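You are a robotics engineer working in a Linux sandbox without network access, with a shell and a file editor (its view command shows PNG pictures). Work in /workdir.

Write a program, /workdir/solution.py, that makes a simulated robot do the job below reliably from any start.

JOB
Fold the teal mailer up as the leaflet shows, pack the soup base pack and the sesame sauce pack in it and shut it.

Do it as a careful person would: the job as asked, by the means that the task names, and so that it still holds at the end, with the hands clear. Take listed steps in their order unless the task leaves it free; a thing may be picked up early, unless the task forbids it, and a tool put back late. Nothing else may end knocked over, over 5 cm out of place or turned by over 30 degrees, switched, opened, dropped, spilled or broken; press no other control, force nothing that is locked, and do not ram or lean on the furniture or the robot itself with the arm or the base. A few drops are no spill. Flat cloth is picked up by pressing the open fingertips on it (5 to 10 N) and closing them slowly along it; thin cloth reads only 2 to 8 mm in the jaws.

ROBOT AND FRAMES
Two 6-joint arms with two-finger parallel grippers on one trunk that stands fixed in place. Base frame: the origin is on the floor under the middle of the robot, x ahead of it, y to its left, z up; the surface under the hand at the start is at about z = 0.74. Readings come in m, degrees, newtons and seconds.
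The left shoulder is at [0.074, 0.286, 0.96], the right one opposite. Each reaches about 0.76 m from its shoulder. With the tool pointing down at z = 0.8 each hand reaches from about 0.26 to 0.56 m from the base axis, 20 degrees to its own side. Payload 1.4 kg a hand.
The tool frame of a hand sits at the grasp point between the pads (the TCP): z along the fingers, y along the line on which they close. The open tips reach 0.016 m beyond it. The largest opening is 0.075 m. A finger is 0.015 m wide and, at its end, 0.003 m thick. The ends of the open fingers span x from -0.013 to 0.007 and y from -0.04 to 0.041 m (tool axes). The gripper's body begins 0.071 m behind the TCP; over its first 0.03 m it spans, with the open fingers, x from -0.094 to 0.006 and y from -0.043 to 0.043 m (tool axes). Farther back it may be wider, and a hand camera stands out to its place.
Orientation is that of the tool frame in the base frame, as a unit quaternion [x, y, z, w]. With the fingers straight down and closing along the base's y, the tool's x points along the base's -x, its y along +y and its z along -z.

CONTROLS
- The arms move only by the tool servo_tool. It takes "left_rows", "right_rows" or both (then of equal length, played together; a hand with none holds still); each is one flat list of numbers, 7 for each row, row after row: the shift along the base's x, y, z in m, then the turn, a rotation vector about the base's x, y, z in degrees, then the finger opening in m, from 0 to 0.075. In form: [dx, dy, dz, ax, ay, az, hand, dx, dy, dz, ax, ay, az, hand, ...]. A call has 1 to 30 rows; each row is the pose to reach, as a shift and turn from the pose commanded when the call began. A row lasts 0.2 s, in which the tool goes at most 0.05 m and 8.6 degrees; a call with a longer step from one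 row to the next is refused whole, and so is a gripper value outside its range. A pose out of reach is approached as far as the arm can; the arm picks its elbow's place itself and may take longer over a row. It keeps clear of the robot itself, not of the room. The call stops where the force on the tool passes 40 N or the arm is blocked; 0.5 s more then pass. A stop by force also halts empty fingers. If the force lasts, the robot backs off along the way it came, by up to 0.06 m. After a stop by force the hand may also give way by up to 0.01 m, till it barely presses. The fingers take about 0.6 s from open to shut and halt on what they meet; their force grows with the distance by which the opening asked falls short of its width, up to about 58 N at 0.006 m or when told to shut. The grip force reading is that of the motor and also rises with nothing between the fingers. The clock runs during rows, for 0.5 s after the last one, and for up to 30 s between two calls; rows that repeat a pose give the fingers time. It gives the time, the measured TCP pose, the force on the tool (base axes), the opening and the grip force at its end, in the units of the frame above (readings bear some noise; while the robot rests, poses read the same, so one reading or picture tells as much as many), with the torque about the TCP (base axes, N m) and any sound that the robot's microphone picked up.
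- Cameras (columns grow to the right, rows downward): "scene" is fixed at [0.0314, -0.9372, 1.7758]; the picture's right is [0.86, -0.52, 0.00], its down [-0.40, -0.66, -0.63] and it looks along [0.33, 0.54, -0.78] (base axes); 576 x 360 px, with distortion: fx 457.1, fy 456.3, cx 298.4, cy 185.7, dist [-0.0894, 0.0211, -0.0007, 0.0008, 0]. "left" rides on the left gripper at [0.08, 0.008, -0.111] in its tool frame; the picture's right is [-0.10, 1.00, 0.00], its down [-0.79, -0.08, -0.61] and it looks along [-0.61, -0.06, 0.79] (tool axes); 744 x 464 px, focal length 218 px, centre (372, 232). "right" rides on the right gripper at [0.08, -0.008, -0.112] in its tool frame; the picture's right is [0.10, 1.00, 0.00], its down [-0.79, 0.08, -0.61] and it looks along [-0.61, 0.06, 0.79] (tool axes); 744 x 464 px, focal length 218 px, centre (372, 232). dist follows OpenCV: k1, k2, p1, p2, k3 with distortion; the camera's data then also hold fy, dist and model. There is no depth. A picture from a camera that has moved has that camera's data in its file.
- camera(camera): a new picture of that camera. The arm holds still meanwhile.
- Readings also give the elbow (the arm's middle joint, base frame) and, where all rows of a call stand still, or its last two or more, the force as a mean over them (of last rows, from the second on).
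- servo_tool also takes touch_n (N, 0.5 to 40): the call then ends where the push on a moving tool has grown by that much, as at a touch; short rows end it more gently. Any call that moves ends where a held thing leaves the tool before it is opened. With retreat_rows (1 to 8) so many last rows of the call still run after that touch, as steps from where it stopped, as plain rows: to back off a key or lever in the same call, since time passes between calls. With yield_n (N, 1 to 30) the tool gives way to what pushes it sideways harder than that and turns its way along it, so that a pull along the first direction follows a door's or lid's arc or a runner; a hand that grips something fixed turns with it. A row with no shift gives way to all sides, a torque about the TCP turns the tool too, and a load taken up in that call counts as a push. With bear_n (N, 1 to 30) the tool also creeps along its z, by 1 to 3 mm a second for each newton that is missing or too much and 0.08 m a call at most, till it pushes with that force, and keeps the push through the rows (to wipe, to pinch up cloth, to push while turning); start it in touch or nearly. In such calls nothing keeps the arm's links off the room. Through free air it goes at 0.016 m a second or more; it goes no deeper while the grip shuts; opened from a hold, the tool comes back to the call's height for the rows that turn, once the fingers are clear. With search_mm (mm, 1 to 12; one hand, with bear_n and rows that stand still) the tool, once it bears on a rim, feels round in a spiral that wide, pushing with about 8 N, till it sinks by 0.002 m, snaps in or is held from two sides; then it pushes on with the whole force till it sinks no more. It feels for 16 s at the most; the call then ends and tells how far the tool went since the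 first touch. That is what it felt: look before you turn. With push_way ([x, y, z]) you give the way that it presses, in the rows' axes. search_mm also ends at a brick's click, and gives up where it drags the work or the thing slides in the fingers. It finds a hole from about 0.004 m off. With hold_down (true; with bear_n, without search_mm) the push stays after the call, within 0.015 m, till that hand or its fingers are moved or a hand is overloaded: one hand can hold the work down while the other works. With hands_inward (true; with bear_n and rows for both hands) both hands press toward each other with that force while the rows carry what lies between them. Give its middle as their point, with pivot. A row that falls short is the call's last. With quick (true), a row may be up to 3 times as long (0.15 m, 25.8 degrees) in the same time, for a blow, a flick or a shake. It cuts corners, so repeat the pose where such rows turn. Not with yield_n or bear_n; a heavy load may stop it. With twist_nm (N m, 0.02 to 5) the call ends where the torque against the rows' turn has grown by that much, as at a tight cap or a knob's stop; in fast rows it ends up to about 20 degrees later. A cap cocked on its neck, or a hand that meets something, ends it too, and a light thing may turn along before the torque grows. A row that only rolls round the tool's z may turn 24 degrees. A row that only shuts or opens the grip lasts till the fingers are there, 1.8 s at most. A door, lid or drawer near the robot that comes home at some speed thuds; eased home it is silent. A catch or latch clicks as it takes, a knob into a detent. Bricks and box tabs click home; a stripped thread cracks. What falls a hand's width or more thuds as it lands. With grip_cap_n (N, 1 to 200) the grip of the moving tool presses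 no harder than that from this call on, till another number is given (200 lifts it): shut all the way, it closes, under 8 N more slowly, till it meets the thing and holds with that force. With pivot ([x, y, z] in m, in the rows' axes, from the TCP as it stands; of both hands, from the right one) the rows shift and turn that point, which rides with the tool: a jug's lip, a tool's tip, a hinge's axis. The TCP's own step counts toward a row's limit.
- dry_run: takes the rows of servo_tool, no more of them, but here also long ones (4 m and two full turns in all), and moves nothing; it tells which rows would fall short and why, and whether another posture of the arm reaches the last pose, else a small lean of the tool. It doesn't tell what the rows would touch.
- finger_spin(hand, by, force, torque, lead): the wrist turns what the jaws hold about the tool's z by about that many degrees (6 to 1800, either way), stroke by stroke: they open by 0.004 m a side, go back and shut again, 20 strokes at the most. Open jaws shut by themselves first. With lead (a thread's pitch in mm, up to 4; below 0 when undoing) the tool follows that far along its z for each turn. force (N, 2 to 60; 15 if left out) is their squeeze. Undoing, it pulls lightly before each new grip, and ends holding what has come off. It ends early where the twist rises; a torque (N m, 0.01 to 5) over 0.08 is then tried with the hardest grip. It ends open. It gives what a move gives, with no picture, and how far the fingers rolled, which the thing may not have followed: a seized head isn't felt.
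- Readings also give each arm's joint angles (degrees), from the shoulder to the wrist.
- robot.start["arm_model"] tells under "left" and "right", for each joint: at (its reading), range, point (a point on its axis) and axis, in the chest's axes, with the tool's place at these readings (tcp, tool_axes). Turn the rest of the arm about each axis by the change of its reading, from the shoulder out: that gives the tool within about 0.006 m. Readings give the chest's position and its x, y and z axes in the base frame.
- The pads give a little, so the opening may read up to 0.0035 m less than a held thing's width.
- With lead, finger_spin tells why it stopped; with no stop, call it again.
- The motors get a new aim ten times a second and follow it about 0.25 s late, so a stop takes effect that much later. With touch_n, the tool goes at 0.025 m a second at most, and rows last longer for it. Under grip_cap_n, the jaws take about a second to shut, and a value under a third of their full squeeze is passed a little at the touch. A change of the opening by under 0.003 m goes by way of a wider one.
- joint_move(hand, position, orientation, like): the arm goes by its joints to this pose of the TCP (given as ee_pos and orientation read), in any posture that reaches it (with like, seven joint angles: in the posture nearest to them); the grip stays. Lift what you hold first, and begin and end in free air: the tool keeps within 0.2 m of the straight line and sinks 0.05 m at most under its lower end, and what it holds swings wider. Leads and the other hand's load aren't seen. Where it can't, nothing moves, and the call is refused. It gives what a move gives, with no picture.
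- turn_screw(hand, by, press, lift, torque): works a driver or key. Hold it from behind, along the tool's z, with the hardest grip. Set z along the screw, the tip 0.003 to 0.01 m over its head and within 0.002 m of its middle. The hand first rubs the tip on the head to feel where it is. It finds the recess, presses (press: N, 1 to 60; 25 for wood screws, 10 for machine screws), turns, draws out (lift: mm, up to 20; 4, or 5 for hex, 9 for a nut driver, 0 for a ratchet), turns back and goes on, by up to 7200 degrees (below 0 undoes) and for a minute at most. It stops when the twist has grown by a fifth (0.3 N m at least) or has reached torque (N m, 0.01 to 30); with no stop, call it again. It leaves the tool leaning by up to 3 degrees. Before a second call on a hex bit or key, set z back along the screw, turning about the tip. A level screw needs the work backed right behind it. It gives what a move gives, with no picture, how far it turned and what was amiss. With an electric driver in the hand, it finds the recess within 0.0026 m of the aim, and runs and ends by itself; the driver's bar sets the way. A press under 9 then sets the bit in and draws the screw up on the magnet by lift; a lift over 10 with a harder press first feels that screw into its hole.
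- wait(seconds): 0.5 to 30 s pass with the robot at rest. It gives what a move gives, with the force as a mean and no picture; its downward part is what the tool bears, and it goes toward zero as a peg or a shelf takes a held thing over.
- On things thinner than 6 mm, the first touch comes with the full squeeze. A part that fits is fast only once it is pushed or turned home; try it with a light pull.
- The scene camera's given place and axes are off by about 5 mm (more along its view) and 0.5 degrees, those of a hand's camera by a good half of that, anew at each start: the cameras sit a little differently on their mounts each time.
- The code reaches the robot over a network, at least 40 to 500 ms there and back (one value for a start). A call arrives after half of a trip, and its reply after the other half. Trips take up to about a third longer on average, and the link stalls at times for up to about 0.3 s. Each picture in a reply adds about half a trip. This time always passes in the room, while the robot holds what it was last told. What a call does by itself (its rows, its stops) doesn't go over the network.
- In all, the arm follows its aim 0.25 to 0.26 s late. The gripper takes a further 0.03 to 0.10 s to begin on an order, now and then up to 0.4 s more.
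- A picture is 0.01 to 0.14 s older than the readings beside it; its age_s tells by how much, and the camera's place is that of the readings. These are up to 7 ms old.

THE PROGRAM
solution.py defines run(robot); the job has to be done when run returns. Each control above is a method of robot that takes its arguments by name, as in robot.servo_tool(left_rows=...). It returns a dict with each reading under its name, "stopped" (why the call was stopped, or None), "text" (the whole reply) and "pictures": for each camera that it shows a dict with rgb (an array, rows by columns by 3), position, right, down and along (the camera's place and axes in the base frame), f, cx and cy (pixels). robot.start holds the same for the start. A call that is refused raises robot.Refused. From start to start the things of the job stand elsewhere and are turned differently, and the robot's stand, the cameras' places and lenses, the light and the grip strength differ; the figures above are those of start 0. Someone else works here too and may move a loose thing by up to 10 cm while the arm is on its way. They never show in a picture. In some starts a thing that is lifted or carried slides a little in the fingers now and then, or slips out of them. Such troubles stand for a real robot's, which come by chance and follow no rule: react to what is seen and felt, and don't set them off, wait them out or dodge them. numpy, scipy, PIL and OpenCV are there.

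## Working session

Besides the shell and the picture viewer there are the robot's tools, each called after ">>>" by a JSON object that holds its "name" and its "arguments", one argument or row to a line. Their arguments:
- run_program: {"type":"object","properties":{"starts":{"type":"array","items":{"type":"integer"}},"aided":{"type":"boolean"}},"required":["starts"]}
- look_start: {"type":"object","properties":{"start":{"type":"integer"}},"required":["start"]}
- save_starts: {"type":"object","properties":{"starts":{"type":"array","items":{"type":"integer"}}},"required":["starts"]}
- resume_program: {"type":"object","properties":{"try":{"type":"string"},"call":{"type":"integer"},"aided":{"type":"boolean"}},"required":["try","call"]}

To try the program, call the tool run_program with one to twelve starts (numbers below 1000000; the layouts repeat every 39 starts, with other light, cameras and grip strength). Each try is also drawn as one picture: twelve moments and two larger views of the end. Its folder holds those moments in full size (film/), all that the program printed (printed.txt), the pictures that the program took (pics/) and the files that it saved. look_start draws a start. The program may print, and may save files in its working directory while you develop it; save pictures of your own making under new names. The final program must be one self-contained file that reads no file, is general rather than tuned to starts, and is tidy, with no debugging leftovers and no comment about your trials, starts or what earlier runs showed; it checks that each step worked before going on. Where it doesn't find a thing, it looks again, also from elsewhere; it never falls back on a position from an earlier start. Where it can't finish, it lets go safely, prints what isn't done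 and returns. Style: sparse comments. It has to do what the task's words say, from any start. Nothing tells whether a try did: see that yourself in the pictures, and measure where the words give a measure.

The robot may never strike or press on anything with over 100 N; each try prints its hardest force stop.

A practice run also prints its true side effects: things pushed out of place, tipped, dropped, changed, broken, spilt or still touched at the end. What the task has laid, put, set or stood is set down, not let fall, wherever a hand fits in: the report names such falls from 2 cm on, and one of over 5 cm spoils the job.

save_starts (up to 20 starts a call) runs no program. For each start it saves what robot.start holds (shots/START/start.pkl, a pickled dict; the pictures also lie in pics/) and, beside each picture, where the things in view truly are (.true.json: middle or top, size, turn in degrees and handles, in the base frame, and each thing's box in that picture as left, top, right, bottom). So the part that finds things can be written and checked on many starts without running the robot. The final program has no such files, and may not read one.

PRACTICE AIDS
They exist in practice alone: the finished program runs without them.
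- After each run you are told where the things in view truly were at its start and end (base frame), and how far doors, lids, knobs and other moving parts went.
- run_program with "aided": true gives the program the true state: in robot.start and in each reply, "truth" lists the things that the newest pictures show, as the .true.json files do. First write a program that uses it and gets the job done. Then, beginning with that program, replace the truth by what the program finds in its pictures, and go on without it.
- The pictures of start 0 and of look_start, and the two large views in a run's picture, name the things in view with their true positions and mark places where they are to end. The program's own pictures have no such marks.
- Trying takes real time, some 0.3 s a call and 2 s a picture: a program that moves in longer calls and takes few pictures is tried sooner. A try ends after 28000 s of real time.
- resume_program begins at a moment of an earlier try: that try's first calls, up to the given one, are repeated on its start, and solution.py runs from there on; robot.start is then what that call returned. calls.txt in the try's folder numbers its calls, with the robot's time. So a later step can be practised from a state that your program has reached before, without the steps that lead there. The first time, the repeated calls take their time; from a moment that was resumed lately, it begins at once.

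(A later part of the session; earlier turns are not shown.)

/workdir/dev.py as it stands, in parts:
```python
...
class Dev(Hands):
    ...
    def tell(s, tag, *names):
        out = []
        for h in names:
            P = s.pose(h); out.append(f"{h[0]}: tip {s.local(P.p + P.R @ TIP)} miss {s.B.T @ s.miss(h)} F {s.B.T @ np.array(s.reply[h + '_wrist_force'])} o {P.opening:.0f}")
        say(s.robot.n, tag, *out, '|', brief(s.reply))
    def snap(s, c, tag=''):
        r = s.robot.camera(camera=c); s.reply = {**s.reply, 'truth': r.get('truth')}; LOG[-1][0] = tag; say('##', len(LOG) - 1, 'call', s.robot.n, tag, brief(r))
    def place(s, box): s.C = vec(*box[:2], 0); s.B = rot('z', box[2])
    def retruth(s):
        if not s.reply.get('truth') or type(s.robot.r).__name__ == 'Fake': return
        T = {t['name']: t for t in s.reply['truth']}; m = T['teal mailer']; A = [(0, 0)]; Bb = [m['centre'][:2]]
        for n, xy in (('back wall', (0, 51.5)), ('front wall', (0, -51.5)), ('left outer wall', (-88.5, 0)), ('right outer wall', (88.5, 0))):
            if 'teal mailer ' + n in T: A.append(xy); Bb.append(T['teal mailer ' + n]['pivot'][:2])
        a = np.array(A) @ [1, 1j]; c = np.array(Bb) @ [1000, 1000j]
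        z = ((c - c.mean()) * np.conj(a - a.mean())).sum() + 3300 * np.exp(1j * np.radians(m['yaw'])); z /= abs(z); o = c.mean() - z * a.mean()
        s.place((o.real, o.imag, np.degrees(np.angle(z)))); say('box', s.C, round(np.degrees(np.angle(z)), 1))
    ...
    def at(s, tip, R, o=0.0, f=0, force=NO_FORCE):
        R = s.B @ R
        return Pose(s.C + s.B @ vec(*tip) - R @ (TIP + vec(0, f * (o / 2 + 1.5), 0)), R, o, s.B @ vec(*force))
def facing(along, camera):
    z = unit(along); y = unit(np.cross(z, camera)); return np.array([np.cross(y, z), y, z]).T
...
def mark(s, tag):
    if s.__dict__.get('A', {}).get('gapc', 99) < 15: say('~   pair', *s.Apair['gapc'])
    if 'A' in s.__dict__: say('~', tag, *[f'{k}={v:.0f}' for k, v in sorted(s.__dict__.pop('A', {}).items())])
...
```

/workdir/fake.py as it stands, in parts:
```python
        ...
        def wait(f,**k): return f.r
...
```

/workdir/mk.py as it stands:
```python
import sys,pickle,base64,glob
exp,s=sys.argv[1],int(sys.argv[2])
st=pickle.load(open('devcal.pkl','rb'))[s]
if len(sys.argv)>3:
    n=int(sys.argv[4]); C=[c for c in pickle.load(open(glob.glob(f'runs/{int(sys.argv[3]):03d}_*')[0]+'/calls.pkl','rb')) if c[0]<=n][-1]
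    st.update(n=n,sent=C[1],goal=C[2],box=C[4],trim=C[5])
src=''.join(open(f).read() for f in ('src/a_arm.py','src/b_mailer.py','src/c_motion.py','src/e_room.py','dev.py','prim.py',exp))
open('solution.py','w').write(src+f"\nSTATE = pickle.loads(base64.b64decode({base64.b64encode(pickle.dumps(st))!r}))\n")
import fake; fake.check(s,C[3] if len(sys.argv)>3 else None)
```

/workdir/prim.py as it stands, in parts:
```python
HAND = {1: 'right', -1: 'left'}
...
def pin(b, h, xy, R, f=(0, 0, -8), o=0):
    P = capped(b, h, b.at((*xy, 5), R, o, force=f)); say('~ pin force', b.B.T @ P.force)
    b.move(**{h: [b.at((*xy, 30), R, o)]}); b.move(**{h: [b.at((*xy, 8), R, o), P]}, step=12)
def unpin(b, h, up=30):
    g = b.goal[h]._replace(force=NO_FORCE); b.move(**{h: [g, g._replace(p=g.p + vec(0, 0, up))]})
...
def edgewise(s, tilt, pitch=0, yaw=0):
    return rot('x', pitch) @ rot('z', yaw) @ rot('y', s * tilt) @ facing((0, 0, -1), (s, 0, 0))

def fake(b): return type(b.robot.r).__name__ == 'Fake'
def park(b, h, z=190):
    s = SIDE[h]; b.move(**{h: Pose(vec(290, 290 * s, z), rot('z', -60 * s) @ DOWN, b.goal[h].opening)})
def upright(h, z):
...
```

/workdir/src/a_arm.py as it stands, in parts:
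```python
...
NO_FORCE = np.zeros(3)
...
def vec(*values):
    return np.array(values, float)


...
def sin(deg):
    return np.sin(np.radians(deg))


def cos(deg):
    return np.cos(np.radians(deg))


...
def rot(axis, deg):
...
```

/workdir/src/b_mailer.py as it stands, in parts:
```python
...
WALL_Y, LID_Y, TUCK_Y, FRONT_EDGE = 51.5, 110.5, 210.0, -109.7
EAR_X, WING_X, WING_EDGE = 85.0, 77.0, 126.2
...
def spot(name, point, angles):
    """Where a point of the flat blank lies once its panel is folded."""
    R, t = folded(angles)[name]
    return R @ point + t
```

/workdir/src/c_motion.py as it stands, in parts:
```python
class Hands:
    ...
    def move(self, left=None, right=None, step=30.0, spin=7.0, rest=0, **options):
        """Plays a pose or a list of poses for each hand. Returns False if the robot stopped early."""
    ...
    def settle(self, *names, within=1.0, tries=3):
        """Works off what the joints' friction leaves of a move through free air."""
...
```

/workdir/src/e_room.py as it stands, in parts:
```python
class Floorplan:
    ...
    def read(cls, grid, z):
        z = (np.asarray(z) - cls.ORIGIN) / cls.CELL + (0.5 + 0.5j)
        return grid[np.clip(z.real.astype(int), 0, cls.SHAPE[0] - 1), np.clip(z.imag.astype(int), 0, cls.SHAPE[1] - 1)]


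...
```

```bash
cd /workdir; cat >> prim.py <<'E'
def ang(b, n):
    T = {t['name'][12:]: t for t in b.reply.get('truth') or []}
    return T[n]['now'] if n in T else 0
def face(b, p, R, o, force=NO_FORCE, deep=0):
    """The inner face of the finger on the -y side touches p."""
    f = -np.sign(R[1, 1]); return b.at(p + 1.5 * f * R[:, 1] + deep * R[:, 2], R, o, f, force)
def W(X, a, w, r, off=0): return vec(X, WALL_Y, 1.5) + rot('x', -a) @ (vec(0, -103, 0) + rot('x', -w) @ vec(0, -r, -off))
def w1(b):
    h = 'left'; X = -45; E = FRONT_EDGE; RH = edgewise(1, 15)
    A = lambda p, pitch=5, o=66, force=NO_FORCE, tilt=0, deep=0: face(b, p, edgewise(-1, tilt, pitch), o, force, deep)
    b.move(left=A(vec(X, -125, 50)), right=b.at((X + 10, 98, 80), RH))
    pin(b, 'right', (X + 10, 98), RH, (0, -1, -18)); b.mark('pin')
    for P in (6, 6, 7):
        b.move(left=[A(vec(X, E - 12, 40)), A(vec(X, E - 5, 7))], step=15); b.settle(h)
        b.move(left=[A(vec(X, E - 4, 1), force=(0, 0, -1.5)), A(vec(X, E, 1), force=(0, 2, -2)), A(vec(X, E, 1), force=(0, P, -2.5))], step=3, rest=1)
        arc = lambda a, P=P, F=1.5: A(W(X, a, 0, 58.2, 0.5), 5 + .3 * a, force=rot('x', -a) @ vec(0, P, min(a / 8, F)))
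        b.move(left=[arc(a) for a in range(4, 45, 4)]); b.tell('arc', h); b.mark('pry')
        b.move(left=[arc(32), arc(24, 4, .8), arc(18, 3, .3), arc(16, 0, 0), A(W(X, 16, 0, 72))], step=20); b.snap('left', 'off'); b.retruth()
        if ang(b, 'back wall') > 6 or fake(b): break
    U = lambda a, r=58.2, f=NO_FORCE, o=60: A(W(X, a, 0, r, 1.5), np.interp(a, (12, 30), (22, 30)), o, rot('x', -a) @ f, 0, 28)
    b.move(left=[U(13, 72), U(13, 60), U(13, 58.2, vec(0, 3, 0))], step=15); b.tell('under', h)
    b.move(left=[U(a, 58.2, vec(0, np.interp(a, (17, 55), (2.5, .3)), 1.3)) for a in (18, 24, 32, 40, 50, 60)], step=12); b.tell('raised', h)
    b.move(left=U(60, o=0, f=vec(0, 0, 1.3)), rest=4); b.tell('pinched', h); b.snap('left', 'pinched'); b.mark('pinch')
    G = lambda a, ab, F: A(W(X, a, ab - a, 58.2, 0), 90 - ab, 0, force=rot('x', -a) @ vec(0, 0, -F), deep=28)
    for g in ((48, 66, 0), (34, 74, 2), (17, 84, 3), (0, 95, 3)):
        b.move(left=G(*g), step=10); b.tell(f'down {g}', h)
    b.snap('left', 'down'); b.mark('down')
    unpin(b, 'right', 110); park(b, 'right'); b.tell('free', h)
    b.move(left=[A(W(X, 0, 80, 58.2), 10, 0, deep=28), A(W(X, 0, 55, 58.2), 35, 0, deep=28)]); g = b.goal[h]._replace(opening=40)
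    b.move(left=g, rest=2); b.move(left=g._replace(p=g.p - 50 * g.R[:, 2])); b.snap('left', 'released'); b.retruth(); park(b, h); b.mark('release')
def w2(b, w0=45, goal=(370, -40, -95)):
    h = 'right'; X = 30
    G = lambda w, r=28, o=0, F=0: b.at(W(X, 0, w, r), edgewise(1, 10, 90 - w), o, force=(0, 0, -F))
    b.move(right=[G(70, 130, 40), G(w0 + 5, 80, 40)]); b.move(right=G(w0 + 5, 28, 26), step=12); b.settle(h); b.move(right=G(w0 + 5), rest=4); b.snap(h, 'pinch'); b.mark('pinch')
    for w in (90, 120, 140, 146):
        b.move(right=[G(a, F=2.5) for a in np.linspace(w - 20 if w < 145 else w, w, 3)], step=10); b.tell(f'lean {w}', h)
    b.reply = b.robot.wait(seconds=25); b.tell('held', h); b.mark('lean')
    b.move(right=[G(120, F=1.5), G(100, F=.5), G(85)]); b.tell('back', h); b.retruth()
    b.place(goal); b.move(right=G(85), step=15, spin=4); b.tell('turned', h)
    b.move(right=G(85, o=30), rest=2); b.move(right=G(85, 110, 30)); b.snap(h, 'released'); b.retruth(); b.mark('turn')
def w3(b, a0=24):
    h = 'right'; RH = edgewise(-1, 30)
    b.move(left=b.at((-190, 25, 80), RH)); pin(b, 'left', (-190, 25), RH, (0, 0, -14))
    def G(a, x=48, off=7, F=0):
        R = rot('x', a - 90) @ facing((-1, 0, -.27), (0, -1, 0)); n = rot('x', a) @ vec(0, 0, 1)
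        return b.at(spot('back', vec(x, 232, -off), {'back': a}), R, 0, force=F * n)
    b.move(right=[G(70, 200), G(a0, 150, 25), G(a0, 48, 25)]); b.tell('under', h); b.snap('left', 'under'); b.mark('under')
    for l in ((30, 40, 50, 60), (70, 80, 90, 100), (110, 120, 130, 140), (148,)):
        b.move(right=[G(a, F=1.1) for a in l], step=20); b.tell(f'push {l[-1]}', h)
    b.snap('scene', 'over'); b.reply = b.robot.wait(seconds=25); b.tell('held', h); b.mark('over')
    b.move(right=[G(a, F=1.1 * (a - 80) / 60) for a in (130, 115, 100, 85)] + [G(80, 48, 20), G(80, 170, 20)]); unpin(b, 'left', 60); b.snap('left', 'end'); b.retruth(); b.mark('off')
E
cat > e8.py <<'E'
def main(b):
    w1(b); w2(b); w3(b)
E
python3 mk.py e8.py 38 41 75
```

```text
~ pin force [ -0.  -1. -18.]
~ pin gap=61 gapc=64 lbody=125 lcam=167 loff=-3 lslack=29 lx=215 rbody=77 rcam=89 roff=-68 rslack=24 rx=334
~ pry gap=40 gapc=19 lbody=76 lcam=118 loff=-56 lslack=31 lx=218
~   pair [-24.  52. 176.] 0.0 [-17.  97. 200.] 50.0
~ pinch gap=28 gapc=1 lbody=75 lcam=124 loff=-39 lslack=31 lx=208
~   pair [ 20.  29. 195.] 28.0 [-17.  97. 200.] 50.0
~ down gap=-6 gapc=-1 lbody=103 lcam=145 loff=-19 lslack=31 lx=241
~   pair [ 20.  29. 195.] 28.0 [-18.  97. 206.] 50.0
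~ release gap=-6 gapc=1 lbody=63 lcam=113 loff=-7 lslack=25 lx=185 rbody=77 rcam=89 roff=-61 rslack=21 rx=337
~ pinch gap=46 gapc=39 rbody=51 rcam=87 roff=-0 rslack=24 rx=124
~ lean gap=61 gapc=57 rbody=21 rcam=46 roff=-11 rslack=28 rx=140
~ turn gap=118 gapc=126 rbody=33 rcam=58 roff=-9 rslack=35 rx=204
~ pin force [  0.   0. -14.]
EXC
File "/workdir/solution.py", line 630, in main
w1(b); w2(b); w3(b)
File "/workdir/solution.py", line 624, in w3
b.move(right=[G(70, 200), G(a0, 150, 25), G(a0, 48, 25)]); b.tell('under', h); b.snap('left', 'under'); b.mark('under')
File "/workdir/solution.py", line 277, in move
raise Failed(f"the {name} hand cannot reach {np.round(pose.p)} {np.round(q)}")
<run_path>.Failed: the right hand cannot reach [ 418. -199.  157.] [ -2.  54.  63.  92.  38. -37.]
```

```bash
cd /workdir; python3 - <<'E'
s=open('prim.py').read()
s=s.replace("RH = edgewise(1, 15)","RH = edgewise(1, 15, -14)")
s=s.replace("""    b.move(left=[A(W(X, 0, 80, 58.2), 10, 0, deep=28), A(W(X, 0, 55, 58.2), 35, 0, deep=28)]); g""","""    b.move(left=G(0, 110, 3), step=10); b.reply = b.robot.wait(seconds=20); b.tell('held', h)
    b.move(left=[A(W(X, 0, 80, 58.2), 10, 0, deep=28), A(W(X, 0, 65, 58.2), 25, 0, deep=28)]); g""")
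s=s.replace("def w2(b, w0=45","def w2(b, w0=60").replace("X = 30\n","X = 20\n").replace("edgewise(1, 10, 90 - w)","edgewise(1, 0, 90 - w)").replace("G(70, 130, 40)","G(80, 130, 40)")
s=s.replace("R = rot('x', a - 90) @ facing((-1, 0, -.27), (0, -1, 0)); n = rot('x', a) @ vec(0, 0, 1)","n = rot('x', a) @ vec(0, 0, 1); R = facing((-1, .3, -.3), n)")
open('prim.py','w').write(s)
E
python3 mk.py e8.py 38 41 75
```

```text
~ pin force [ -0.  -1. -18.]
~ pin gap=100 gapc=100 lbody=125 lcam=167 loff=-3 lslack=29 lx=215 rbody=64 rcam=79 roff=-63 rslack=23 rx=360
~ pry gap=76 gapc=52 lbody=76 lcam=118 loff=-56 lslack=31 lx=218
~ pinch gap=50 gapc=41 lbody=75 lcam=124 loff=-39 lslack=31 lx=208
~ down gap=37 gapc=37 lbody=103 lcam=145 loff=-19 lslack=31 lx=241
~   pair [ 20.  26. 228.] 28.0 [ 24.  67. 235.] 0.0
~ release gap=9 gapc=13 lbody=79 lcam=128 loff=-10 lslack=11 lx=210 rbody=64 rcam=79 roff=-57 rslack=21 rx=363
~   pair [-118. -201.  250.] 0.0 [ -94. -168.  254.] 28.0
~ pinch gap=10 gapc=13 rbody=77 rcam=126 roff=-0 rslack=17 rx=186
~ lean gap=42 gapc=50 rbody=22 rcam=57 roff=-12 rslack=5 rx=191
~ turn gap=103 gapc=111 rbody=34 rcam=72 roff=-10 rslack=14 rx=260
~ pin force [  0.   0. -14.]
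EXC
File "/workdir/solution.py", line 631, in main
w1(b); w2(b); w3(b)
File "/workdir/solution.py", line 625, in w3
b.move(right=[G(70, 200), G(a0, 150, 25), G(a0, 48, 25)]); b.tell('under', h); b.snap('left', 'under'); b.mark('under')
File "/workdir/solution.py", line 277, in move
raise Failed(f"the {name} hand cannot reach {np.round(pose.p)} {np.round(q)}")
<run_path>.Failed: the right hand cannot reach [ 587. -122.   54.] [  1.  73.  82. -26.  28. 121.]
```

```bash
cd /workdir; python3 - <<'E'
s=open('prim.py').read()
s=s.replace("R = facing((-1, .3, -.3), n)","R = facing((-1, .3, -.3), rot('x', max(a, 75)) @ vec(0, 0, 1))")
s=s.replace("vec(290, 290 * s, z)","vec(300, 350 * s, z)").replace("unpin(b, 'right', 110); park(b, 'right')","unpin(b, 'right', 60); b.move(right=b.at((150, 98, 110), RH)); park(b, 'right')")
open('prim.py','w').write(s)
E
python3 mk.py e8.py 38 41 75 | tail -12
```

```text
~ pry gap=76 gapc=52 lbody=76 lcam=118 loff=-56 lslack=31 lx=218
~ pinch gap=50 gapc=41 lbody=75 lcam=124 loff=-39 lslack=31 lx=208
~ down gap=37 gapc=37 lbody=103 lcam=145 loff=-19 lslack=31 lx=241
~ release gap=18 gapc=24 lbody=79 lcam=128 loff=-10 lslack=11 lx=210 rbody=64 rcam=79 roff=-57 rslack=21 rx=316
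~ pinch gap=71 gapc=74 rbody=77 rcam=126 roff=-0 rslack=17 rx=186
~ lean gap=98 gapc=104 rbody=22 rcam=57 roff=-12 rslack=5 rx=191
~ turn gap=152 gapc=162 rbody=34 rcam=72 roff=-10 rslack=14 rx=260
~ pin force [  0.   0. -14.]
~ under gap=70 gapc=69 lbody=69 lcam=51 loff=-50 lslack=28 lx=332 rbody=12 rcam=66 roff=-0 rslack=14 rx=293
~ over gap=197 gapc=206 rbody=29 rcam=32 roff=-7 rslack=4 rx=140
~ off gap=197 gapc=206 lbody=69 lcam=51 loff=-43 lslack=37 lx=336 rbody=110 rcam=49 roff=-7 rslack=7 rx=147
fake ok
```

```bash
cd /workdir; sed -i 's/R = facing((-1, .3, -.3), rot(.x., max(a, 75))/R = facing((-1, np.interp(a, (60, 130), (.3, -.1)), -.35), rot("x", np.clip(a, 75, 110))/' prim.py; python3 mk.py e8.py 38 41 75 | tail -5
```

```text
~ pin force [  0.   0. -14.]
~ under gap=70 gapc=69 lbody=69 lcam=51 loff=-50 lslack=28 lx=332 rbody=18 rcam=70 roff=-0 rslack=16 rx=294
~ over gap=197 gapc=205 rbody=34 rcam=85 roff=-6 rslack=19 rx=163
~ off gap=197 gapc=206 lbody=69 lcam=51 loff=-43 lslack=37 lx=336 rbody=108 rcam=105 roff=-4 rslack=17 rx=196
fake ok
```

>>> {"name": "resume_program", "arguments": {
  "try": "runs/041_start38",
  "call": 75,
  "aided": true
}}

```text
start 38: the program ran to its end; ended at 298 s after 73 calls; force stops 0; side effects: none; picture: runs/042_start38/film.png
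truly, at the start (base frame, m): teal mailer middle [0.376, -0.141, 0.741], turned -92.0 degrees; soup base pack middle [0.367, 0.159, 0.748], turned 19.0 degrees; teal mailer inside top [0.38, -0.141, 0.743], turned -92.0 degrees; sesame sauce pack middle [0.517, 0.159, 0.748], turned 48.0 degrees; teal mailer right front ear middle [0.292, -0.245, 0.741], turned to -0.0 degrees (shut 90.0, open 0.0); teal mailer right outer wall middle [0.371, -0.259, 0.741], turned to -0.0 degrees (shut 90.0, open 0.0); teal mailer front wall middle [0.295, -0.137, 0.741], turned to 0.0 degrees (shut 90.0, open 0.0); teal mailer right wall top middle [0.37, -0.291, 0.741], turned to -0.0 degrees (shut 90.0, open 0.0); teal mailer right inner wall middle [0.368, -0.323, 0.741], turned to -0.0 degrees (shut 90.0, open 0.0); teal mailer right back ear middle [0.451, -0.251, 0.741], turned to 0.0 degrees (shut 90.0, open 0.0); teal mailer back wall middle [0.457, -0.144, 0.741], turned to -0.0 degrees (shut 90.0, open 0.0); teal mailer left front ear middle [0.301, -0.03, 0.741], turned to -0.0 degrees (shut 90.0, open 0.0); teal mailer left outer wall middle [0.381, -0.023, 0.741], turned to -0.0 degrees (shut 90.0, open 0.0); teal mailer right lid wing middle [0.532, -0.246, 0.741], turned to 0.0 degrees (shut 90.0, open 0.0); teal mailer left back ear middle [0.46, -0.036, 0.741], turned to 0.0 degrees (shut 90.0, open 0.0); teal mailer lid middle [0.536, -0.147, 0.741], turned to -0.0 degrees (shut 90.0, open 0.0)
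truly, at the end (base frame, m): teal mailer middle [0.373, -0.04, 0.752], turned -96.0 degrees; soup base pack middle [0.299, 0.255, 0.748], turned 0.0 degrees; teal mailer inside top [0.378, -0.04, 0.753], turned -96.0 degrees; sesame sauce pack middle [0.492, 0.253, 0.748], turned -1.0 degrees; teal mailer left inner wall middle [0.393, 0.142, 0.752], turned to 0.1 degrees (shut 90.0, open 0.0); teal mailer left wall top middle [0.39, 0.11, 0.752], turned to -0.1 degrees (shut 90.0, open 0.0); teal mailer left outer wall middle [0.386, 0.078, 0.752], turned to 0.0 degrees (shut 90.0, open 0.0); teal mailer left front ear middle [0.337, 0.072, 0.791], turned to -1.0 degrees (shut 90.0, open 0.0); teal mailer left back ear middle [0.463, 0.059, 0.742], turned to 0.2 degrees (shut 90.0, open 0.0); teal mailer left lid wing middle [0.543, 0.041, 0.742], turned to 0.4 degrees (shut 90.0, open 0.0); teal mailer right inner wall middle [0.354, -0.221, 0.752], turned to 0.0 degrees (shut 90.0, open 0.0); teal mailer right back ear middle [0.44, -0.155, 0.742], turned to 0.1 degrees (shut 90.0, open 0.0); teal mailer right wall top middle [0.357, -0.19, 0.752], turned to -0.0 degrees (shut 90.0, open 0.0); teal mailer right outer wall middle [0.361, -0.157, 0.752], turned to 0.2 degrees (shut 90.0, open 0.0); teal mailer right lid wing middle [0.522, -0.155, 0.742], turned to 0.1 degrees (shut 90.0, open 0.0); teal mailer front wall middle [0.326, -0.034, 0.792], turned to 82.7 degrees (shut 90.0, open 0.0)
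truly, parts that move: teal mailer right front ear turns from 90 (shut) to 0 (open) degrees: -0 at the start, -10.1 to -0 on the way, -1 at the end; teal mailer right outer wall turns from 90 (shut) to 0 (open) degrees: -0 at the start, -0 to 0.9 on the way, 0.2 at the end; teal mailer front wall turns from 90 (shut) to 0 (open) degrees: 0 at the start, -0.2 to 141.3 on the way, 82.7 at the end; teal mailer right wall top turns from 90 (shut) to 0 (open) degrees: -0 at the start, -0 to -0 on the way, -0 at the end; teal mailer right inner wall turns from 90 (shut) to 0 (open) degrees: -0 at the start, -0 to -0 on the way, 0 at the end; teal mailer right back ear turns from 90 (shut) to 0 (open) degrees: 0 at the start, 0 to 0.2 on the way, 0.1 at the end; teal mailer back wall turns from 90 (shut) to 0 (open) degrees: -0 at the start, -0.1 to 57.8 on the way, 11.8 at the end; teal mailer left front ear turns from 90 (shut) to 0 (open) degrees: -0 at the start, -10.1 to -0 on the way, -1 at the end
```

```bash
cd /workdir; ./ll -6 -5 -4 -3 -2 -1
```

```text
~ pin force [-0. -1. -18.]
83 arc l: tip [-39. -6.3 126.1] miss [6. 27.1 2.7] F [0.5 -1.2 -1.2] o 66 | box=[365,-36,742],-132,0
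## 0 call 85 off box=[365,-36,742],-132,0
box [365.4 -36.4 0. ] -132.1
91 arc l: tip [-38.1 -7.3 129.9] miss [6.9 26.2 6.5] F [-0.2 -3. -1. ] o 66 | box=[365,-36,742],-132,0
## 1 call 93 off box=[365,-36,742],-132,0
box [365.1 -36.4 0. ] -132.3
97 arc l: tip [-44.9 -39.6 110.9] miss [0.1 -6.1 -12.5] F [0.4 -4.1 -0.7] o 66 | box=[374,-44,774],-132,39 bw=38 fw=6
## 2 call 99 off box=[367,-37,755],-132,15 bw=15 fw=1
box [366.9 -37.4 0. ] -132.1
100 under l: tip [-43.2 -60.9 24.7] miss [1.8 6.5 2.8] F [-1.1 -4.3 1.6] o 60 | box=[367,-38,756],-132,16 bw=16 fw=1
101 raised l: tip [-44.2 6.4 127.5] miss [0.8 -3.2 -3.6] F [-1.1 -5.6 -1.7] o 60 | box=[383,-52,788],-132,58 bw=55 fw=4 l=2
102 pinched l: tip [-44.8 -17.2 112.8] miss [0.2 -0.9 -3.3] F [0.6 1.2 0.6] o 2 | box=[384,-53,787],-132,59 bw=58 fw=2 l=2
## 3 call 103 pinched box=[384,-53,787],-132,59 bw=58 fw=2 l=2
104 down (48, 66, 0) l: tip [-43. -23.1 108.5] miss [2. 6.6 2.8] F [-0.6 1.4 0.7] o 2 | box=[381,-50,784],-132,54 bw=54 fw=10 l=2
105 down (34, 74, 2) l: tip [-41.6 -39.5 89.9] miss [3.4 2.7 1.7] F [-2. -5.4 3. ] o 2 | box=[373,-43,773],-132,37 bw=37 fw=35 l=1
106 down (17, 84, 3) l: tip [-42.4 -50.9 60.7] miss [2.6 -0.8 -1. ] F [-0.6 -0.8 1.9] o 2 | box=[367,-38,758],-132,18 bw=18 fw=65 l=1 low=1
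107 down (0, 95, 3) l: tip [-43.8 -50.7 30.3] miss [1.2 -1.8 -1.3] F [-0.6 -5.3 4.2] o 2 | box=[365,-36,742],-132,1 bw=1 fw=94 l=1 low=1
## 4 call 108 down box=[365,-36,742],-132,1 bw=1 fw=94 l=1 low=1
111 free l: tip [-43.4 -50.4 29.7] miss [1.6 -1.5 -1.9] F [0.4 -2.2 2.5] o 2 | box=[366,-36,742],-132,0 bw=8 fw=94 low=1 row=1
113 held l: tip [-43.3 -41.6 28.2] miss [1.7 -0.5 -1.6] F [-0.5 -2.7 3.4] o 2 | box=[367,-38,741],-133,0 bw=9 fw=110 low=1 row=1
## 5 call 117 released box=[367,-36,750],-132,10 bw=10 fw=64 row=1
box [367.4 -36.4 0. ] -132.3
## 6 call 124 pinch box=[369,-37,742],-133,0 bw=10 fw=64
125 lean 90 r: tip [20. -51.1 30.8] miss [-0. 0.4 1.3] F [5.3 -0.7 2.5] o 2 | box=[369,-36,742],-133,0 bw=11 fw=89
126 lean 120 r: tip [19.4 -36. 27.8] miss [-0.6 1.5 2.1] F [6.9 -3.7 3.3] o 2 | box=[369,-36,742],-133,0 bw=11 fw=118
127 lean 140 r: tip [18.3 -27.4 22.7] miss [-1.7 2.7 3.2] F [-5.1 1.6 0.7] o 2 | box=[369,-36,742],-133,0 bw=11 fw=138 lfe=-3 rfe=-3
128 lean 146 r: tip [18.6 -25.9 25.4] miss [-1.4 2.4 8.2] F [0.1 0.1 4.3] o 2 | box=[369,-37,745],-133,3 bw=11 fw=140 lfe=-7 rfe=-7
129 held r: tip [19. -26.1 23.7] miss [-1. 2.2 6.6] F [0.7 0.1 4.4] o 2 | box=[369,-37,744],-133,2 bw=11 fw=141 lfe=-10 rfe=-10
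130 back r: tip [20.1 -54.3 31. ] miss [0.1 -0.4 1.6] F [-0.6 1.2 0. ] o 2 | box=[368,-36,742],-133,0 bw=12 fw=85 lfe=-1 rfe=-1
box [367.6 -36. 0. ] -132.7
131 turned r: tip [18.3 -51.5 30.8] miss [-1.7 2.5 1.4] F [-2. 1.9 0.1] o 2 | box=[373,-39,742],-96,0 bw=12 fw=84 lfe=-1 rfe=-1
## 7 call 134 released box=[374,-39,752],-96,11 bw=12 fw=83 lfe=-1 rfe=-1
box [373.6 -39.4 0. ] -96.2
~ pin force [0. 0. -14.]
138 under r: tip [48.1 227. 54.6] miss [0.1 -0.2 3.9] F [0.9 -2.9 1.9] o 0 | box=[372,-39,742],-96,0 bw=12 fw=83 lfe=-1
## 8 call 139 under box=[372,-39,742],-96,0 bw=12 fw=83 lfe=-1
140 push 60 r: tip [45.2 145.1 155.5] miss [-2.8 -4. 1.9] F [0.2 2.4 1.4] o 0 | box=[372,-39,742],-96,0 bw=12 fw=83 lfe=-1
141 push 100 r: tip [48.8 26. 179.2] miss [0.8 -2.5 -1.5] F [-0. 1.3 -0.5] o 0 | box=[372,-39,742],-96,0 bw=12 fw=83 lfe=-1 rfe=-1
142 push 140 r: tip [47.6 -83.1 122.8] miss [-0.4 -1.8 -1.3] F [0. 0.7 1.8] o 0 | box=[372,-39,742],-96,0 fw=83 lfe=-1 rfe=-1
143 push 148 r: tip [48.9 -100. 103.2] miss [0.9 -2.9 -1.2] F [1.6 1.1 2.6] o 0 | box=[372,-39,742],-96,0 fw=83 lfe=-1 rfe=-1
## 9 call 144 over box=[372,-39,742],-96,0 bw=12 fw=83 lfe=-1 rfe=-1
145 held r: tip [48.9 -100. 103.2] miss [0.9 -2.9 -1.2] F [-0.4 -0.6 -0.2] o 0 | box=[372,-39,742],-96,0 bw=12 fw=83 lfe=-1 rfe=-1
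## 10 call 148 end box=[373,-40,752],-96,12 bw=12 fw=83 lfe=-1 rfe=-1
box [373.4 -39.6 0. ] -96.2
```

```bash
cd /workdir; python3 - <<'E'
s=open('prim.py').read()
a=s.index("    for P in (6, 6, 7):"); c=s.index("    U = lambda a, r=58.2")
s=s[:a]+"""    def arc(a, P=6, F=1.6, r=58.2, dz=0, dn=0):
        R = rot('z', np.interp(a, (9, 12), (5, -4))) @ edgewise(-1, np.interp(a, (3, 9, 25, 44), (-6, 22, 22, 10)), 5 + .3 * a)
        return face(b, W(X, a, 0, r, 0.5) + vec(0, 0, dz) + 5 * R[:, 0], R, 66, rot('x', -a) @ vec(0, P, min(a / 8, F) - dn))
    for P in (6, 6, 6):
        b.move(left=[arc(0, 0, r=70, dz=40), arc(0, 0, r=63, dz=6)], step=15); b.settle(h)
        b.move(left=[arc(0, 0, r=62, dn=1.5), arc(0, 2, dn=2), arc(0, P, dn=2.5)], step=3, rest=1)
        b.move(left=[arc(a) for a in (3, 5, 7, 9, 12, 16, 20, 26, 32, 38, 44)]); b.tell('arc', h); b.mark('pry')
        b.move(left=[arc(32), arc(24, 4, .8), arc(18, 3, .3), arc(16, 0, 0), arc(16, 0, 0, 72)], step=20); b.snap('left', 'off'); b.retruth()
        if ang(b, 'back wall') > 6 or fake(b): break
"""+s[c:]
s=s.replace("""    unpin(b, 'right', 60); b.move(right=b.at((150, 98, 110), RH)); park(b, 'right'); b.tell('free', h)\n""","")
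s=s.replace("""    G = lambda a, ab, F:""","""    unpin(b, 'right', 30); b.move(right=[b.at((40, 130, 60), RH), b.at((200, 150, 110), RH)]); park(b, 'right'); b.tell('free', h)\n    G = lambda a, ab, F:""")
s=s.replace("for w in (90, 120, 140, 146):","for w in (90, 120, 142):").replace("def w3(b, a0=24):\n","def w3(b):\n    a0 = ang(b, 'back wall') or 24\n")
s=s.replace("""    for g in ((48, 66, 0), (34, 74, 2), (17, 84, 3), (0, 95, 3)):
        b.move(left=G(*g), step=10); b.tell(f'down {g}', h)
    b.snap('left', 'down'); b.mark('down')""","""    b.move(left=[G(*g) for g in ((48, 66, 0), (34, 74, 2), (17, 84, 3), (0, 95, 3))], step=10); b.tell('down', h); b.mark('down')""")
open('prim.py','w').write(s)
E
python3 mk.py e8.py 38 41 75 | head -8
```

```text
~ pin force [ -0.  -1. -18.]
~ pin gap=100 gapc=100 lbody=125 lcam=167 loff=-3 lslack=29 lx=215 rbody=64 rcam=79 roff=-63 rslack=23 rx=360
~ pry gap=80 gapc=52 lbody=66 lcam=93 loff=-59 lslack=13 lx=218
~ pinch gap=50 gapc=41 lbody=75 lcam=113 loff=-43 lslack=14 lx=208
~ down gap=87 gapc=75 lbody=103 lcam=145 loff=-19 lslack=31 lx=241 rbody=64 rcam=79 roff=-57 rslack=21 rx=322
~ release gap=149 gapc=139 lbody=79 lcam=128 loff=-10 lslack=11 lx=210
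~ pinch gap=71 gapc=74 rbody=77 rcam=126 roff=-0 rslack=17 rx=186
~ lean gap=98 gapc=104 rbody=30 rcam=67 roff=-12 rslack=11 rx=191
```

>>> {"name": "resume_program", "arguments": {
  "try": "runs/041_start38",
  "call": 75,
  "aided": true
}}

```text
start 38: the program ran to its end; ended at 276 s after 56 calls; force stops 0; side effects: none; picture: runs/043_start38/film.png
truly, at the start (base frame, m): teal mailer middle [0.376, -0.141, 0.741], turned -92.0 degrees; soup base pack middle [0.367, 0.159, 0.748], turned 19.0 degrees; teal mailer inside top [0.38, -0.141, 0.743], turned -92.0 degrees; sesame sauce pack middle [0.517, 0.159, 0.748], turned 48.0 degrees; teal mailer right front ear middle [0.292, -0.245, 0.741], turned to -0.0 degrees (shut 90.0, open 0.0); teal mailer right outer wall middle [0.371, -0.259, 0.741], turned to -0.0 degrees (shut 90.0, open 0.0); teal mailer front wall middle [0.295, -0.137, 0.741], turned to 0.0 degrees (shut 90.0, open 0.0); teal mailer right wall top middle [0.37, -0.291, 0.741], turned to -0.0 degrees (shut 90.0, open 0.0); teal mailer right inner wall middle [0.368, -0.323, 0.741], turned to -0.0 degrees (shut 90.0, open 0.0); teal mailer right back ear middle [0.451, -0.251, 0.741], turned to 0.0 degrees (shut 90.0, open 0.0); teal mailer back wall middle [0.457, -0.144, 0.741], turned to -0.0 degrees (shut 90.0, open 0.0); teal mailer left front ear middle [0.301, -0.03, 0.741], turned to -0.0 degrees (shut 90.0, open 0.0); teal mailer left outer wall middle [0.381, -0.023, 0.741], turned to -0.0 degrees (shut 90.0, open 0.0); teal mailer right lid wing middle [0.532, -0.246, 0.741], turned to 0.0 degrees (shut 90.0, open 0.0); teal mailer left back ear middle [0.46, -0.036, 0.741], turned to 0.0 degrees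 (shut 90.0, open 0.0); teal mailer lid middle [0.536, -0.147, 0.741], turned to -0.0 degrees (shut 90.0, open 0.0)
truly, at the end (base frame, m): teal mailer middle [0.328, -0.034, 0.741], turned -103.0 degrees; soup base pack middle [0.299, 0.255, 0.748], turned 0.0 degrees; teal mailer inside top [0.332, -0.035, 0.743], turned -103.0 degrees; sesame sauce pack middle [0.492, 0.253, 0.748], turned -1.0 degrees; teal mailer left inner wall middle [0.371, 0.144, 0.741], turned to 0.2 degrees (shut 90.0, open 0.0); teal mailer left wall top middle [0.363, 0.113, 0.742], turned to -0.2 degrees (shut 90.0, open 0.0); teal mailer left back ear middle [0.409, 0.057, 0.769], turned to 0.0 degrees (shut 90.0, open 0.0); teal mailer left lid wing middle [0.422, 0.044, 0.848], turned to 0.4 degrees (shut 90.0, open 0.0); teal mailer left outer wall middle [0.355, 0.081, 0.742], turned to 0.0 degrees (shut 90.0, open 0.0); teal mailer right lid wing middle [0.377, -0.147, 0.848], turned to 0.2 degrees (shut 90.0, open 0.0); teal mailer left front ear middle [0.297, 0.084, 0.769], turned to -1.1 degrees (shut 90.0, open 0.0); teal mailer tuck flap middle [0.413, -0.055, 0.923], turned to 0.9 degrees (shut 90.0, open 0.0); teal mailer right back ear middle [0.359, -0.152, 0.769], turned to -0.0 degrees (shut 90.0, open 0.0); teal mailer lid middle [0.4, -0.051, 0.848], turned to 1.3 degrees (shut 90.0, open 0.0); teal mailer back wall middle [0.384, -0.048, 0.77], turned to 77.6 degrees (shut 90.0, open 0.0); teal mailer front wall middle [0.272, -0.021, 0.77], turned to 78.8 degrees (shut 90.0, open 0.0)
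truly, parts that move: teal mailer right front ear turns from 90 (shut) to 0 (open) degrees: -0 at the start, -6.7 to -0 on the way, -1.1 at the end; teal mailer right outer wall turns from 90 (shut) to 0 (open) degrees: -0 at the start, -0 to 0.3 on the way, 0 at the end; teal mailer front wall turns from 90 (shut) to 0 (open) degrees: 0 at the start, 0 to 139.7 on the way, 78.8 at the end; teal mailer right wall top turns from 90 (shut) to 0 (open) degrees: -0 at the start, -0.1 to -0 on the way, -0 at the end; teal mailer right inner wall turns from 90 (shut) to 0 (open) degrees: -0 at the start, -0 to -0 on the way, 0 at the end; teal mailer right back ear turns from 90 (shut) to 0 (open) degrees: 0 at the start, 0 to 0.1 on the way, -0 at the end; teal mailer back wall turns from 90 (shut) to 0 (open) degrees: -0 at the start, -0 to 79.7 on the way, 77.6 at the end; teal mailer left front ear turns from 90 (shut) to 0 (open) degrees: -0 at the start, -6.7 to -0 on the way, -1.1 at the end
```

```bash
cd /workdir; ./ll -4 -3 -2 -1
```

```text
~ pin force [-0. -1. -18.]
84 arc l: tip [-47.7 -30.4 116. ] miss [0. 2.5 -6.6] F [-1.4 -7.2 0.6] o 66 | box=[376,-46,777],-132,43 bw=42 fw=6
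## 0 call 86 off box=[367,-38,757],-132,17 bw=16 fw=1
box [367.2 -38. 0. ] -131.9
87 under l: tip [-43.7 -55.8 28.6] miss [1.3 11.7 6.7] F [-0. -1.9 0.3] o 61 | box=[368,-38,759],-132,20 bw=19 fw=1
88 raised l: tip [-43.7 9.4 128.8] miss [1.3 -0.2 -2.3] F [0.7 -7. -2.5] o 61 | box=[384,-53,789],-132,59 bw=57 fw=4 l=3
89 pinched l: tip [-44.1 -14.5 113.3] miss [0.9 1.9 -2.8] F [1.1 -0.1 -1. ] o 2 | box=[385,-54,787],-132,61 bw=60 l=2
## 1 call 90 pinched box=[385,-54,787],-132,61 bw=60 l=2
93 free l: tip [-43.5 -3.5 121.5] miss [1.5 12.9 5.4] F [1.3 0.9 -0.6] o 2 | box=[399,-67,800],-133,53 bw=46 fw=5 l=4
94 down l: tip [-43.6 -48.9 29. ] miss [1.4 -0. -2.6] F [0.7 0.4 0.9] o 2 | box=[368,-37,742],-133,0 bw=27 fw=94 l=1
96 held l: tip [-43.1 -37. 27.8] miss [1.9 4.1 -2.1] F [0.5 -3.1 2.1] o 2 | box=[371,-41,741],-133,0 bw=26 fw=109
## 2 call 100 released box=[370,-36,742],-132,0 bw=25 fw=64
box [369.8 -36.4 0. ] -132.2
## 3 call 108 pinch box=[370,-36,742],-132,0 bw=25 fw=65
109 lean 90 r: tip [17.7 -50.7 28.8] miss [-2.3 0.8 -0.7] F [-4.1 -0.1 2.2] o 2 | box=[370,-36,742],-133,0 bw=25 fw=90
110 lean 120 r: tip [18.8 -35.5 24.9] miss [-1.2 2. -0.8] F [2.8 -1.6 2.5] o 2 | box=[371,-38,742],-133,0 bw=25 fw=119
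111 lean 142 r: tip [17.9 -26.5 22.6] miss [-2.1 2.9 3.9] F [-6. 2.5 2.3] o 2 | box=[373,-39,743],-133,2 bw=25 fw=139 lfe=-4 rfe=-4
112 held r: tip [17.8 -25.8 21.2] miss [-2.2 3.7 2.4] F [-0.1 -2. 4.5] o 2 | box=[373,-39,742],-133,1 bw=25 fw=140 lfe=-7 rfe=-7
113 back r: tip [19.4 -50. 29. ] miss [-0.6 3.9 -0.4] F [-4.5 0.6 -0.5] o 2 | box=[372,-40,742],-133,0 bw=25 fw=85 lfe=-1 rfe=-1
box [372.2 -40. 0. ] -132.8
114 turned r: tip [19.1 -49.7 28.5] miss [-0.9 4.2 -0.9] F [-3.4 2.2 0.1] o 2 | box=[374,-41,741],-96,0 bw=24 fw=84 lfe=-1 rfe=-1
## 4 call 117 released box=[360,-42,763],-96,24 bw=24 fw=79 lfe=-1 rfe=-1
box [359.8 -42. 0. ] -96.1
~ pin force [0. 0. -14.]
121 under r: tip [50.2 228.4 52.8] miss [2.2 1.4 1.5] F [0.3 -3. 0.8] o 0 | box=[354,-41,742],-96,0 bw=25 fw=79 lfe=-1 tf=1
## 5 call 122 under box=[354,-41,742],-96,0 bw=25 fw=79 lfe=-1 tf=1
123 push 60 r: tip [50. 149.7 152.1] miss [2. 0.6 -1.5] F [0.1 4. -1.9] o 0 | box=[354,-41,744],-96,2 bw=55 fw=79 l=6 lfe=-1 low=2 tf=1
124 push 100 r: tip [52. 32.2 178. ] miss [4. 3.6 -2.7] F [1.2 3.7 0. ] o 0 | box=[328,-34,744],-103,2 bw=80 l=9 lfe=-1 low=2 tf=1
125 push 140 r: tip [50.5 -76.3 123.7] miss [2.5 5. -0.3] F [0.5 1.7 2.3] o 0 | box=[328,-34,742],-103,0 fw=79 l=8 lfe=-1 rfe=-1 tf=1
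126 push 148 r: tip [51.6 -92.9 104.3] miss [3.6 4.1 -0.1] F [-0.3 0.9 2.8] o 0 | box=[328,-34,742],-103,0 fw=79 l=8 lfe=-1 rfe=-1 tf=1
## 6 call 127 over box=[328,-34,742],-103,0 fw=79 l=8 lfe=-1 rfe=-1 tf=1
128 held r: tip [51.3 -93.2 104.1] miss [3.3 3.9 -0.3] F [0.2 0.4 0.9] o 0 | box=[328,-34,742],-103,0 fw=79 l=7 lfe=-1 rfe=-1 tf=1
## 7 call 131 end box=[328,-34,741],-103,0 bw=78 fw=79 l=1 lfe=-1 tf=1
box [328.1 -34. 0. ] -103.5
```

View /workdir/v/a.png

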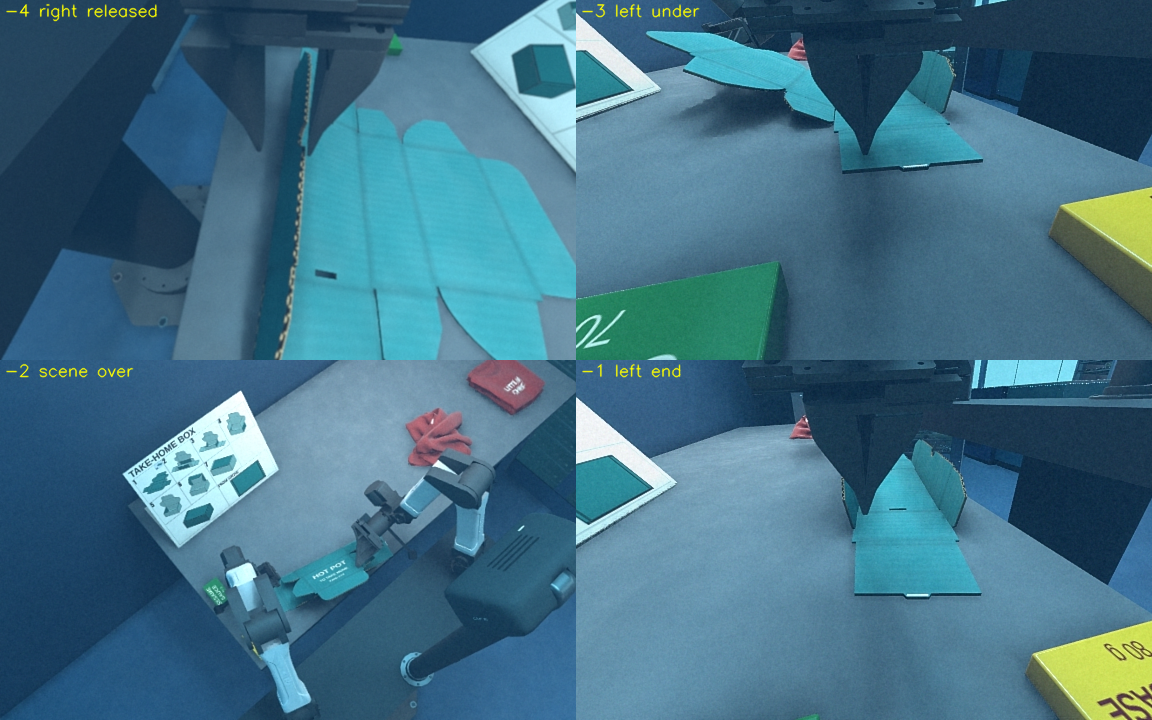

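```bash
cd /workdir; cat >> prim.py <<'E'
def shift(b, goal):
    h = 'right'; G = lambda r=28, o=0: b.at(W(20, 0, 82, r), edgewise(1, 10, 8), o)
    b.move(right=[G(130, 40), G(80, 40)]); b.move(right=G(28, 30), step=12); b.move(right=G(), rest=4)
    b.place(goal); b.move(right=G(), step=15, spin=4); b.move(right=G(o=30), rest=2); b.move(right=G(110, 30)); b.snap(h, 'shifted'); b.retruth(); b.mark('shift')
def ears(b, s):
    h, k = HAND[s], HAND[-s]; RH = edgewise(-s, 20); R = edgewise(s, 42); Z = 17; Y = 54.5
    b.folds = dict(front=80, back=80); b.watch = ('lid', 'tuck', 'wing+', 'wing-', 'front', 'back')
    A = lambda x, y, o, f=NO_FORCE, z=Z: b.at((s * x, y, z), R, o, force=vec(*f) * (s, 1, 1))
    b.move(**{k: b.at((-s * 90, -8, 110), RH), h: A(160, 0, 75, z=110)}); b.move(**{k: b.at((-s * 45, -5, 70), RH)}); pin(b, k, (-s * 45, -5), RH, (0, 0, -18)); b.mark('pin')
    for t in (1, -1):
        def one(e, F=1.8, z=Z):
            x, y = EAR_X + 46.6 * cos(e) - 8, Y + 1.5 - 46.6 * sin(e); o = np.interp(e, (0, 65), (75, 20))
            return A(x, t * (y - o / 2), o, (-F * sin(e), -t * F * cos(e), 0), z)
        b.move(**{h: [one(-18, 0, 75)._replace(p=one(-18, 0, 75).p + s * 30 * b.B[:, 0])]}); b.move(**{h: [one(-18, 0)._replace(p=one(-18, 0).p + s * 30 * b.B[:, 0]), one(-18, 0)]}, step=15); b.tell('by', h)
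        b.move(**{h: [one(0, 0)] + [one(e) for e in (15, 30, 45, 60, 72)]}, step=8); b.tell('one', h)
        b.move(**{h: [one(50, 1), one(30, 0), one(10, 0)]}, step=15); b.tell('off', h)
        g = b.goal[h]; b.move(**{h: g._replace(p=g.p + s * 30 * b.B[:, 0])})
    b.snap(h, 'ones'); b.mark('ones')
    two = lambda e, F=0: A(EAR_X + 32 * cos(e) + 5, 0, min(75, 2 * (Y - 32 * sin(e)) - 3 + 6 * cos(e)), (-F, 0, 0))
    b.move(**{h: [A(150, 0, 75), two(20)]}, step=15)
    for l in (((40, 2), (60, 3), (80, 3.5)), ((100, 3.5), (120, 3)), ((135, 3), (144, 3))):
        b.move(**{h: [two(*a) for a in l]}, step=6); b.tell(f'two {l[-1]}', h)
    b.snap(h, 'over'); b.reply = b.robot.wait(seconds=25); b.tell('held', h)
    b.move(**{h: [two(120, 1.5), two(90, 0), A(150, 0, 45), A(150, 0, 45, z=90)]}, step=15); b.snap(h, 'ears'); b.mark('two')
    unpin(b, k, 100); b.retruth()
E
cat > e8.py <<'E'
def main(b):
    park(b,'left'); b.move(right=b.at((200,0,150),edgewise(1,20))); shift(b,(370,-40,-92)); ears(b,1); ears(b,-1)
E
python3 mk.py e8.py 38 43 131
```

```text
~ shift gap=205 gapc=210 lbody=142 lcam=131 loff=-3 lslack=25 lx=341 rbody=96 rcam=122 roff=-3 rslack=13 rx=241
~ pin force [  0.   0. -18.]
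~ pin gap=124 gapc=110 l:tuck=9 lbody=75 lcam=77 loff=-72 lslack=27 lx=279 rbody=163 rcam=124 roff=-3 rslack=32 rx=279
~ ones gap=50 gapc=63 r:wing+=-1 rbody=70 rcam=31 roff=-17 rslack=33 rx=270
~ two gap=26 gapc=34 r:back=13 r:front=13 r:lid=12 r:wing+=8 rbody=70 rcam=31 roff=-14 rslack=34 rx=303
~ pin force [  0.   0. -18.]
~ pin gap=102 gapc=94 l:tuck=9 lbody=75 lcam=77 loff=-64 lslack=44 lx=283 r:tuck=6 rbody=75 rcam=77 roff=-52 rslack=40 rx=294
~ ones gap=50 gapc=63 l:wing-=-1 lbody=70 lcam=31 loff=-19 lslack=43 lx=274
~ two gap=26 gapc=27 l:back=13 l:front=13 l:lid=12 l:wing-=8 lbody=70 lcam=31 loff=-21 lslack=46 lx=307
fake ok
```

```bash
cd /workdir; sed -i 's/one(-18/one(-13/g' prim.py; python3 mk.py e8.py 38 43 131 | tail -1
```

```text
fake ok
```

>>> {"name": "resume_program", "arguments": {
  "try": "runs/043_start38",
  "call": 131,
  "aided": true
}}

```text
start 38: the program ran to its end; ended at 414 s after 57 calls; force stops 0; side effects: none; picture: runs/044_start38/film.png
truly, at the start (base frame, m): teal mailer middle [0.376, -0.141, 0.741], turned -92.0 degrees; soup base pack middle [0.367, 0.159, 0.748], turned 19.0 degrees; teal mailer inside top [0.38, -0.141, 0.743], turned -92.0 degrees; sesame sauce pack middle [0.517, 0.159, 0.748], turned 48.0 degrees; teal mailer right front ear middle [0.292, -0.245, 0.741], turned to -0.0 degrees (shut 90.0, open 0.0); teal mailer right outer wall middle [0.371, -0.259, 0.741], turned to -0.0 degrees (shut 90.0, open 0.0); teal mailer front wall middle [0.295, -0.137, 0.741], turned to 0.0 degrees (shut 90.0, open 0.0); teal mailer right wall top middle [0.37, -0.291, 0.741], turned to -0.0 degrees (shut 90.0, open 0.0); teal mailer right inner wall middle [0.368, -0.323, 0.741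], turned to -0.0 degrees (shut 90.0, open 0.0); teal mailer right back ear middle [0.451, -0.251, 0.741], turned to 0.0 degrees (shut 90.0, open 0.0); teal mailer back wall middle [0.457, -0.144, 0.741], turned to -0.0 degrees (shut 90.0, open 0.0); teal mailer left front ear middle [0.301, -0.03, 0.741], turned to -0.0 degrees (shut 90.0, open 0.0); teal mailer left outer wall middle [0.381, -0.023, 0.741], turned to -0.0 degrees (shut 90.0, open 0.0); teal mailer right lid wing middle [0.532, -0.246, 0.741], turned to 0.0 degrees (shut 90.0, open 0.0); teal mailer left back ear middle [0.46, -0.036, 0.741], turned to 0.0 degrees (shut 90.0, open 0.0); teal mailer lid middle [0.536, -0.147, 0.741], turned to -0.0 degrees (shut 90.0, open 0.0)
truly, at the end (base frame, m): teal mailer middle [0.347, -0.034, 0.741], turned -99.0 degrees; soup base pack middle [0.299, 0.255, 0.748], turned 0.0 degrees; teal mailer inside top [0.351, -0.034, 0.743], turned -99.0 degrees; sesame sauce pack middle [0.492, 0.253, 0.748], turned -1.0 degrees; teal mailer left wall top middle [0.371, 0.115, 0.742], turned to -0.2 degrees (shut 90.0, open 0.0); teal mailer left inner wall middle [0.376, 0.147, 0.742], turned to 0.2 degrees (shut 90.0, open 0.0); teal mailer left front ear middle [0.323, 0.057, 0.775], turned to 88.5 degrees (shut 90.0, open 0.0); teal mailer lid middle [0.435, -0.047, 0.844], turned to 0.4 degrees (shut 90.0, open 0.0); teal mailer right lid wing middle [0.419, -0.145, 0.844], turned to 0.3 degrees (shut 90.0, open 0.0); teal mailer left outer wall middle [0.366, 0.083, 0.742], turned to 0.0 degrees (shut 90.0, open 0.0); teal mailer right front ear middle [0.28, -0.13, 0.771], turned to 24.3 degrees (shut 90.0, open 0.0); teal mailer left lid wing middle [0.434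, 0.045, 0.85], turned to 48.1 degrees (shut 90.0, open 0.0); teal mailer front wall middle [0.288, -0.024, 0.769], turned to 72.8 degrees (shut 90.0, open 0.0); teal mailer left back ear middle [0.425, 0.063, 0.768], turned to 0.0 degrees (shut 90.0, open 0.0); teal mailer back wall middle [0.408, -0.043, 0.769], turned to 70.0 degrees (shut 90.0, open 0.0); teal mailer right back ear middle [0.391, -0.149, 0.768], turned to -0.0 degrees (shut 90.0, open 0.0)
truly, parts that move: teal mailer right front ear turns from 90 (shut) to 0 (open) degrees: -0 at the start, -6.7 to 53.1 on the way, 24.3 at the end; teal mailer right outer wall turns from 90 (shut) to 0 (open) degrees: -0 at the start, -0 to 0.3 on the way, 0.1 at the end; teal mailer front wall turns from 90 (shut) to 0 (open) degrees: 0 at the start, 0 to 139.7 on the way, 72.8 at the end; teal mailer right wall top turns from 90 (shut) to 0 (open) degrees: -0 at the start, -0.1 to 0.2 on the way, 0.2 at the end; teal mailer right inner wall turns from 90 (shut) to 0 (open) degrees: -0 at the start, -0 to 0.1 on the way, 0.1 at the end; teal mailer right back ear turns from 90 (shut) to 0 (open) degrees: 0 at the start, 0 to 0.1 on the way, -0 at the end; teal mailer back wall turns from 90 (shut) to 0 (open) degrees: -0 at the start, -0 to 81.1 on the way, 70 at the end; teal mailer left front ear turns from 90 (shut) to 0 (open) degrees: -0 at the start, -6.7 to 148 on the way, 88.5 at the end
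```

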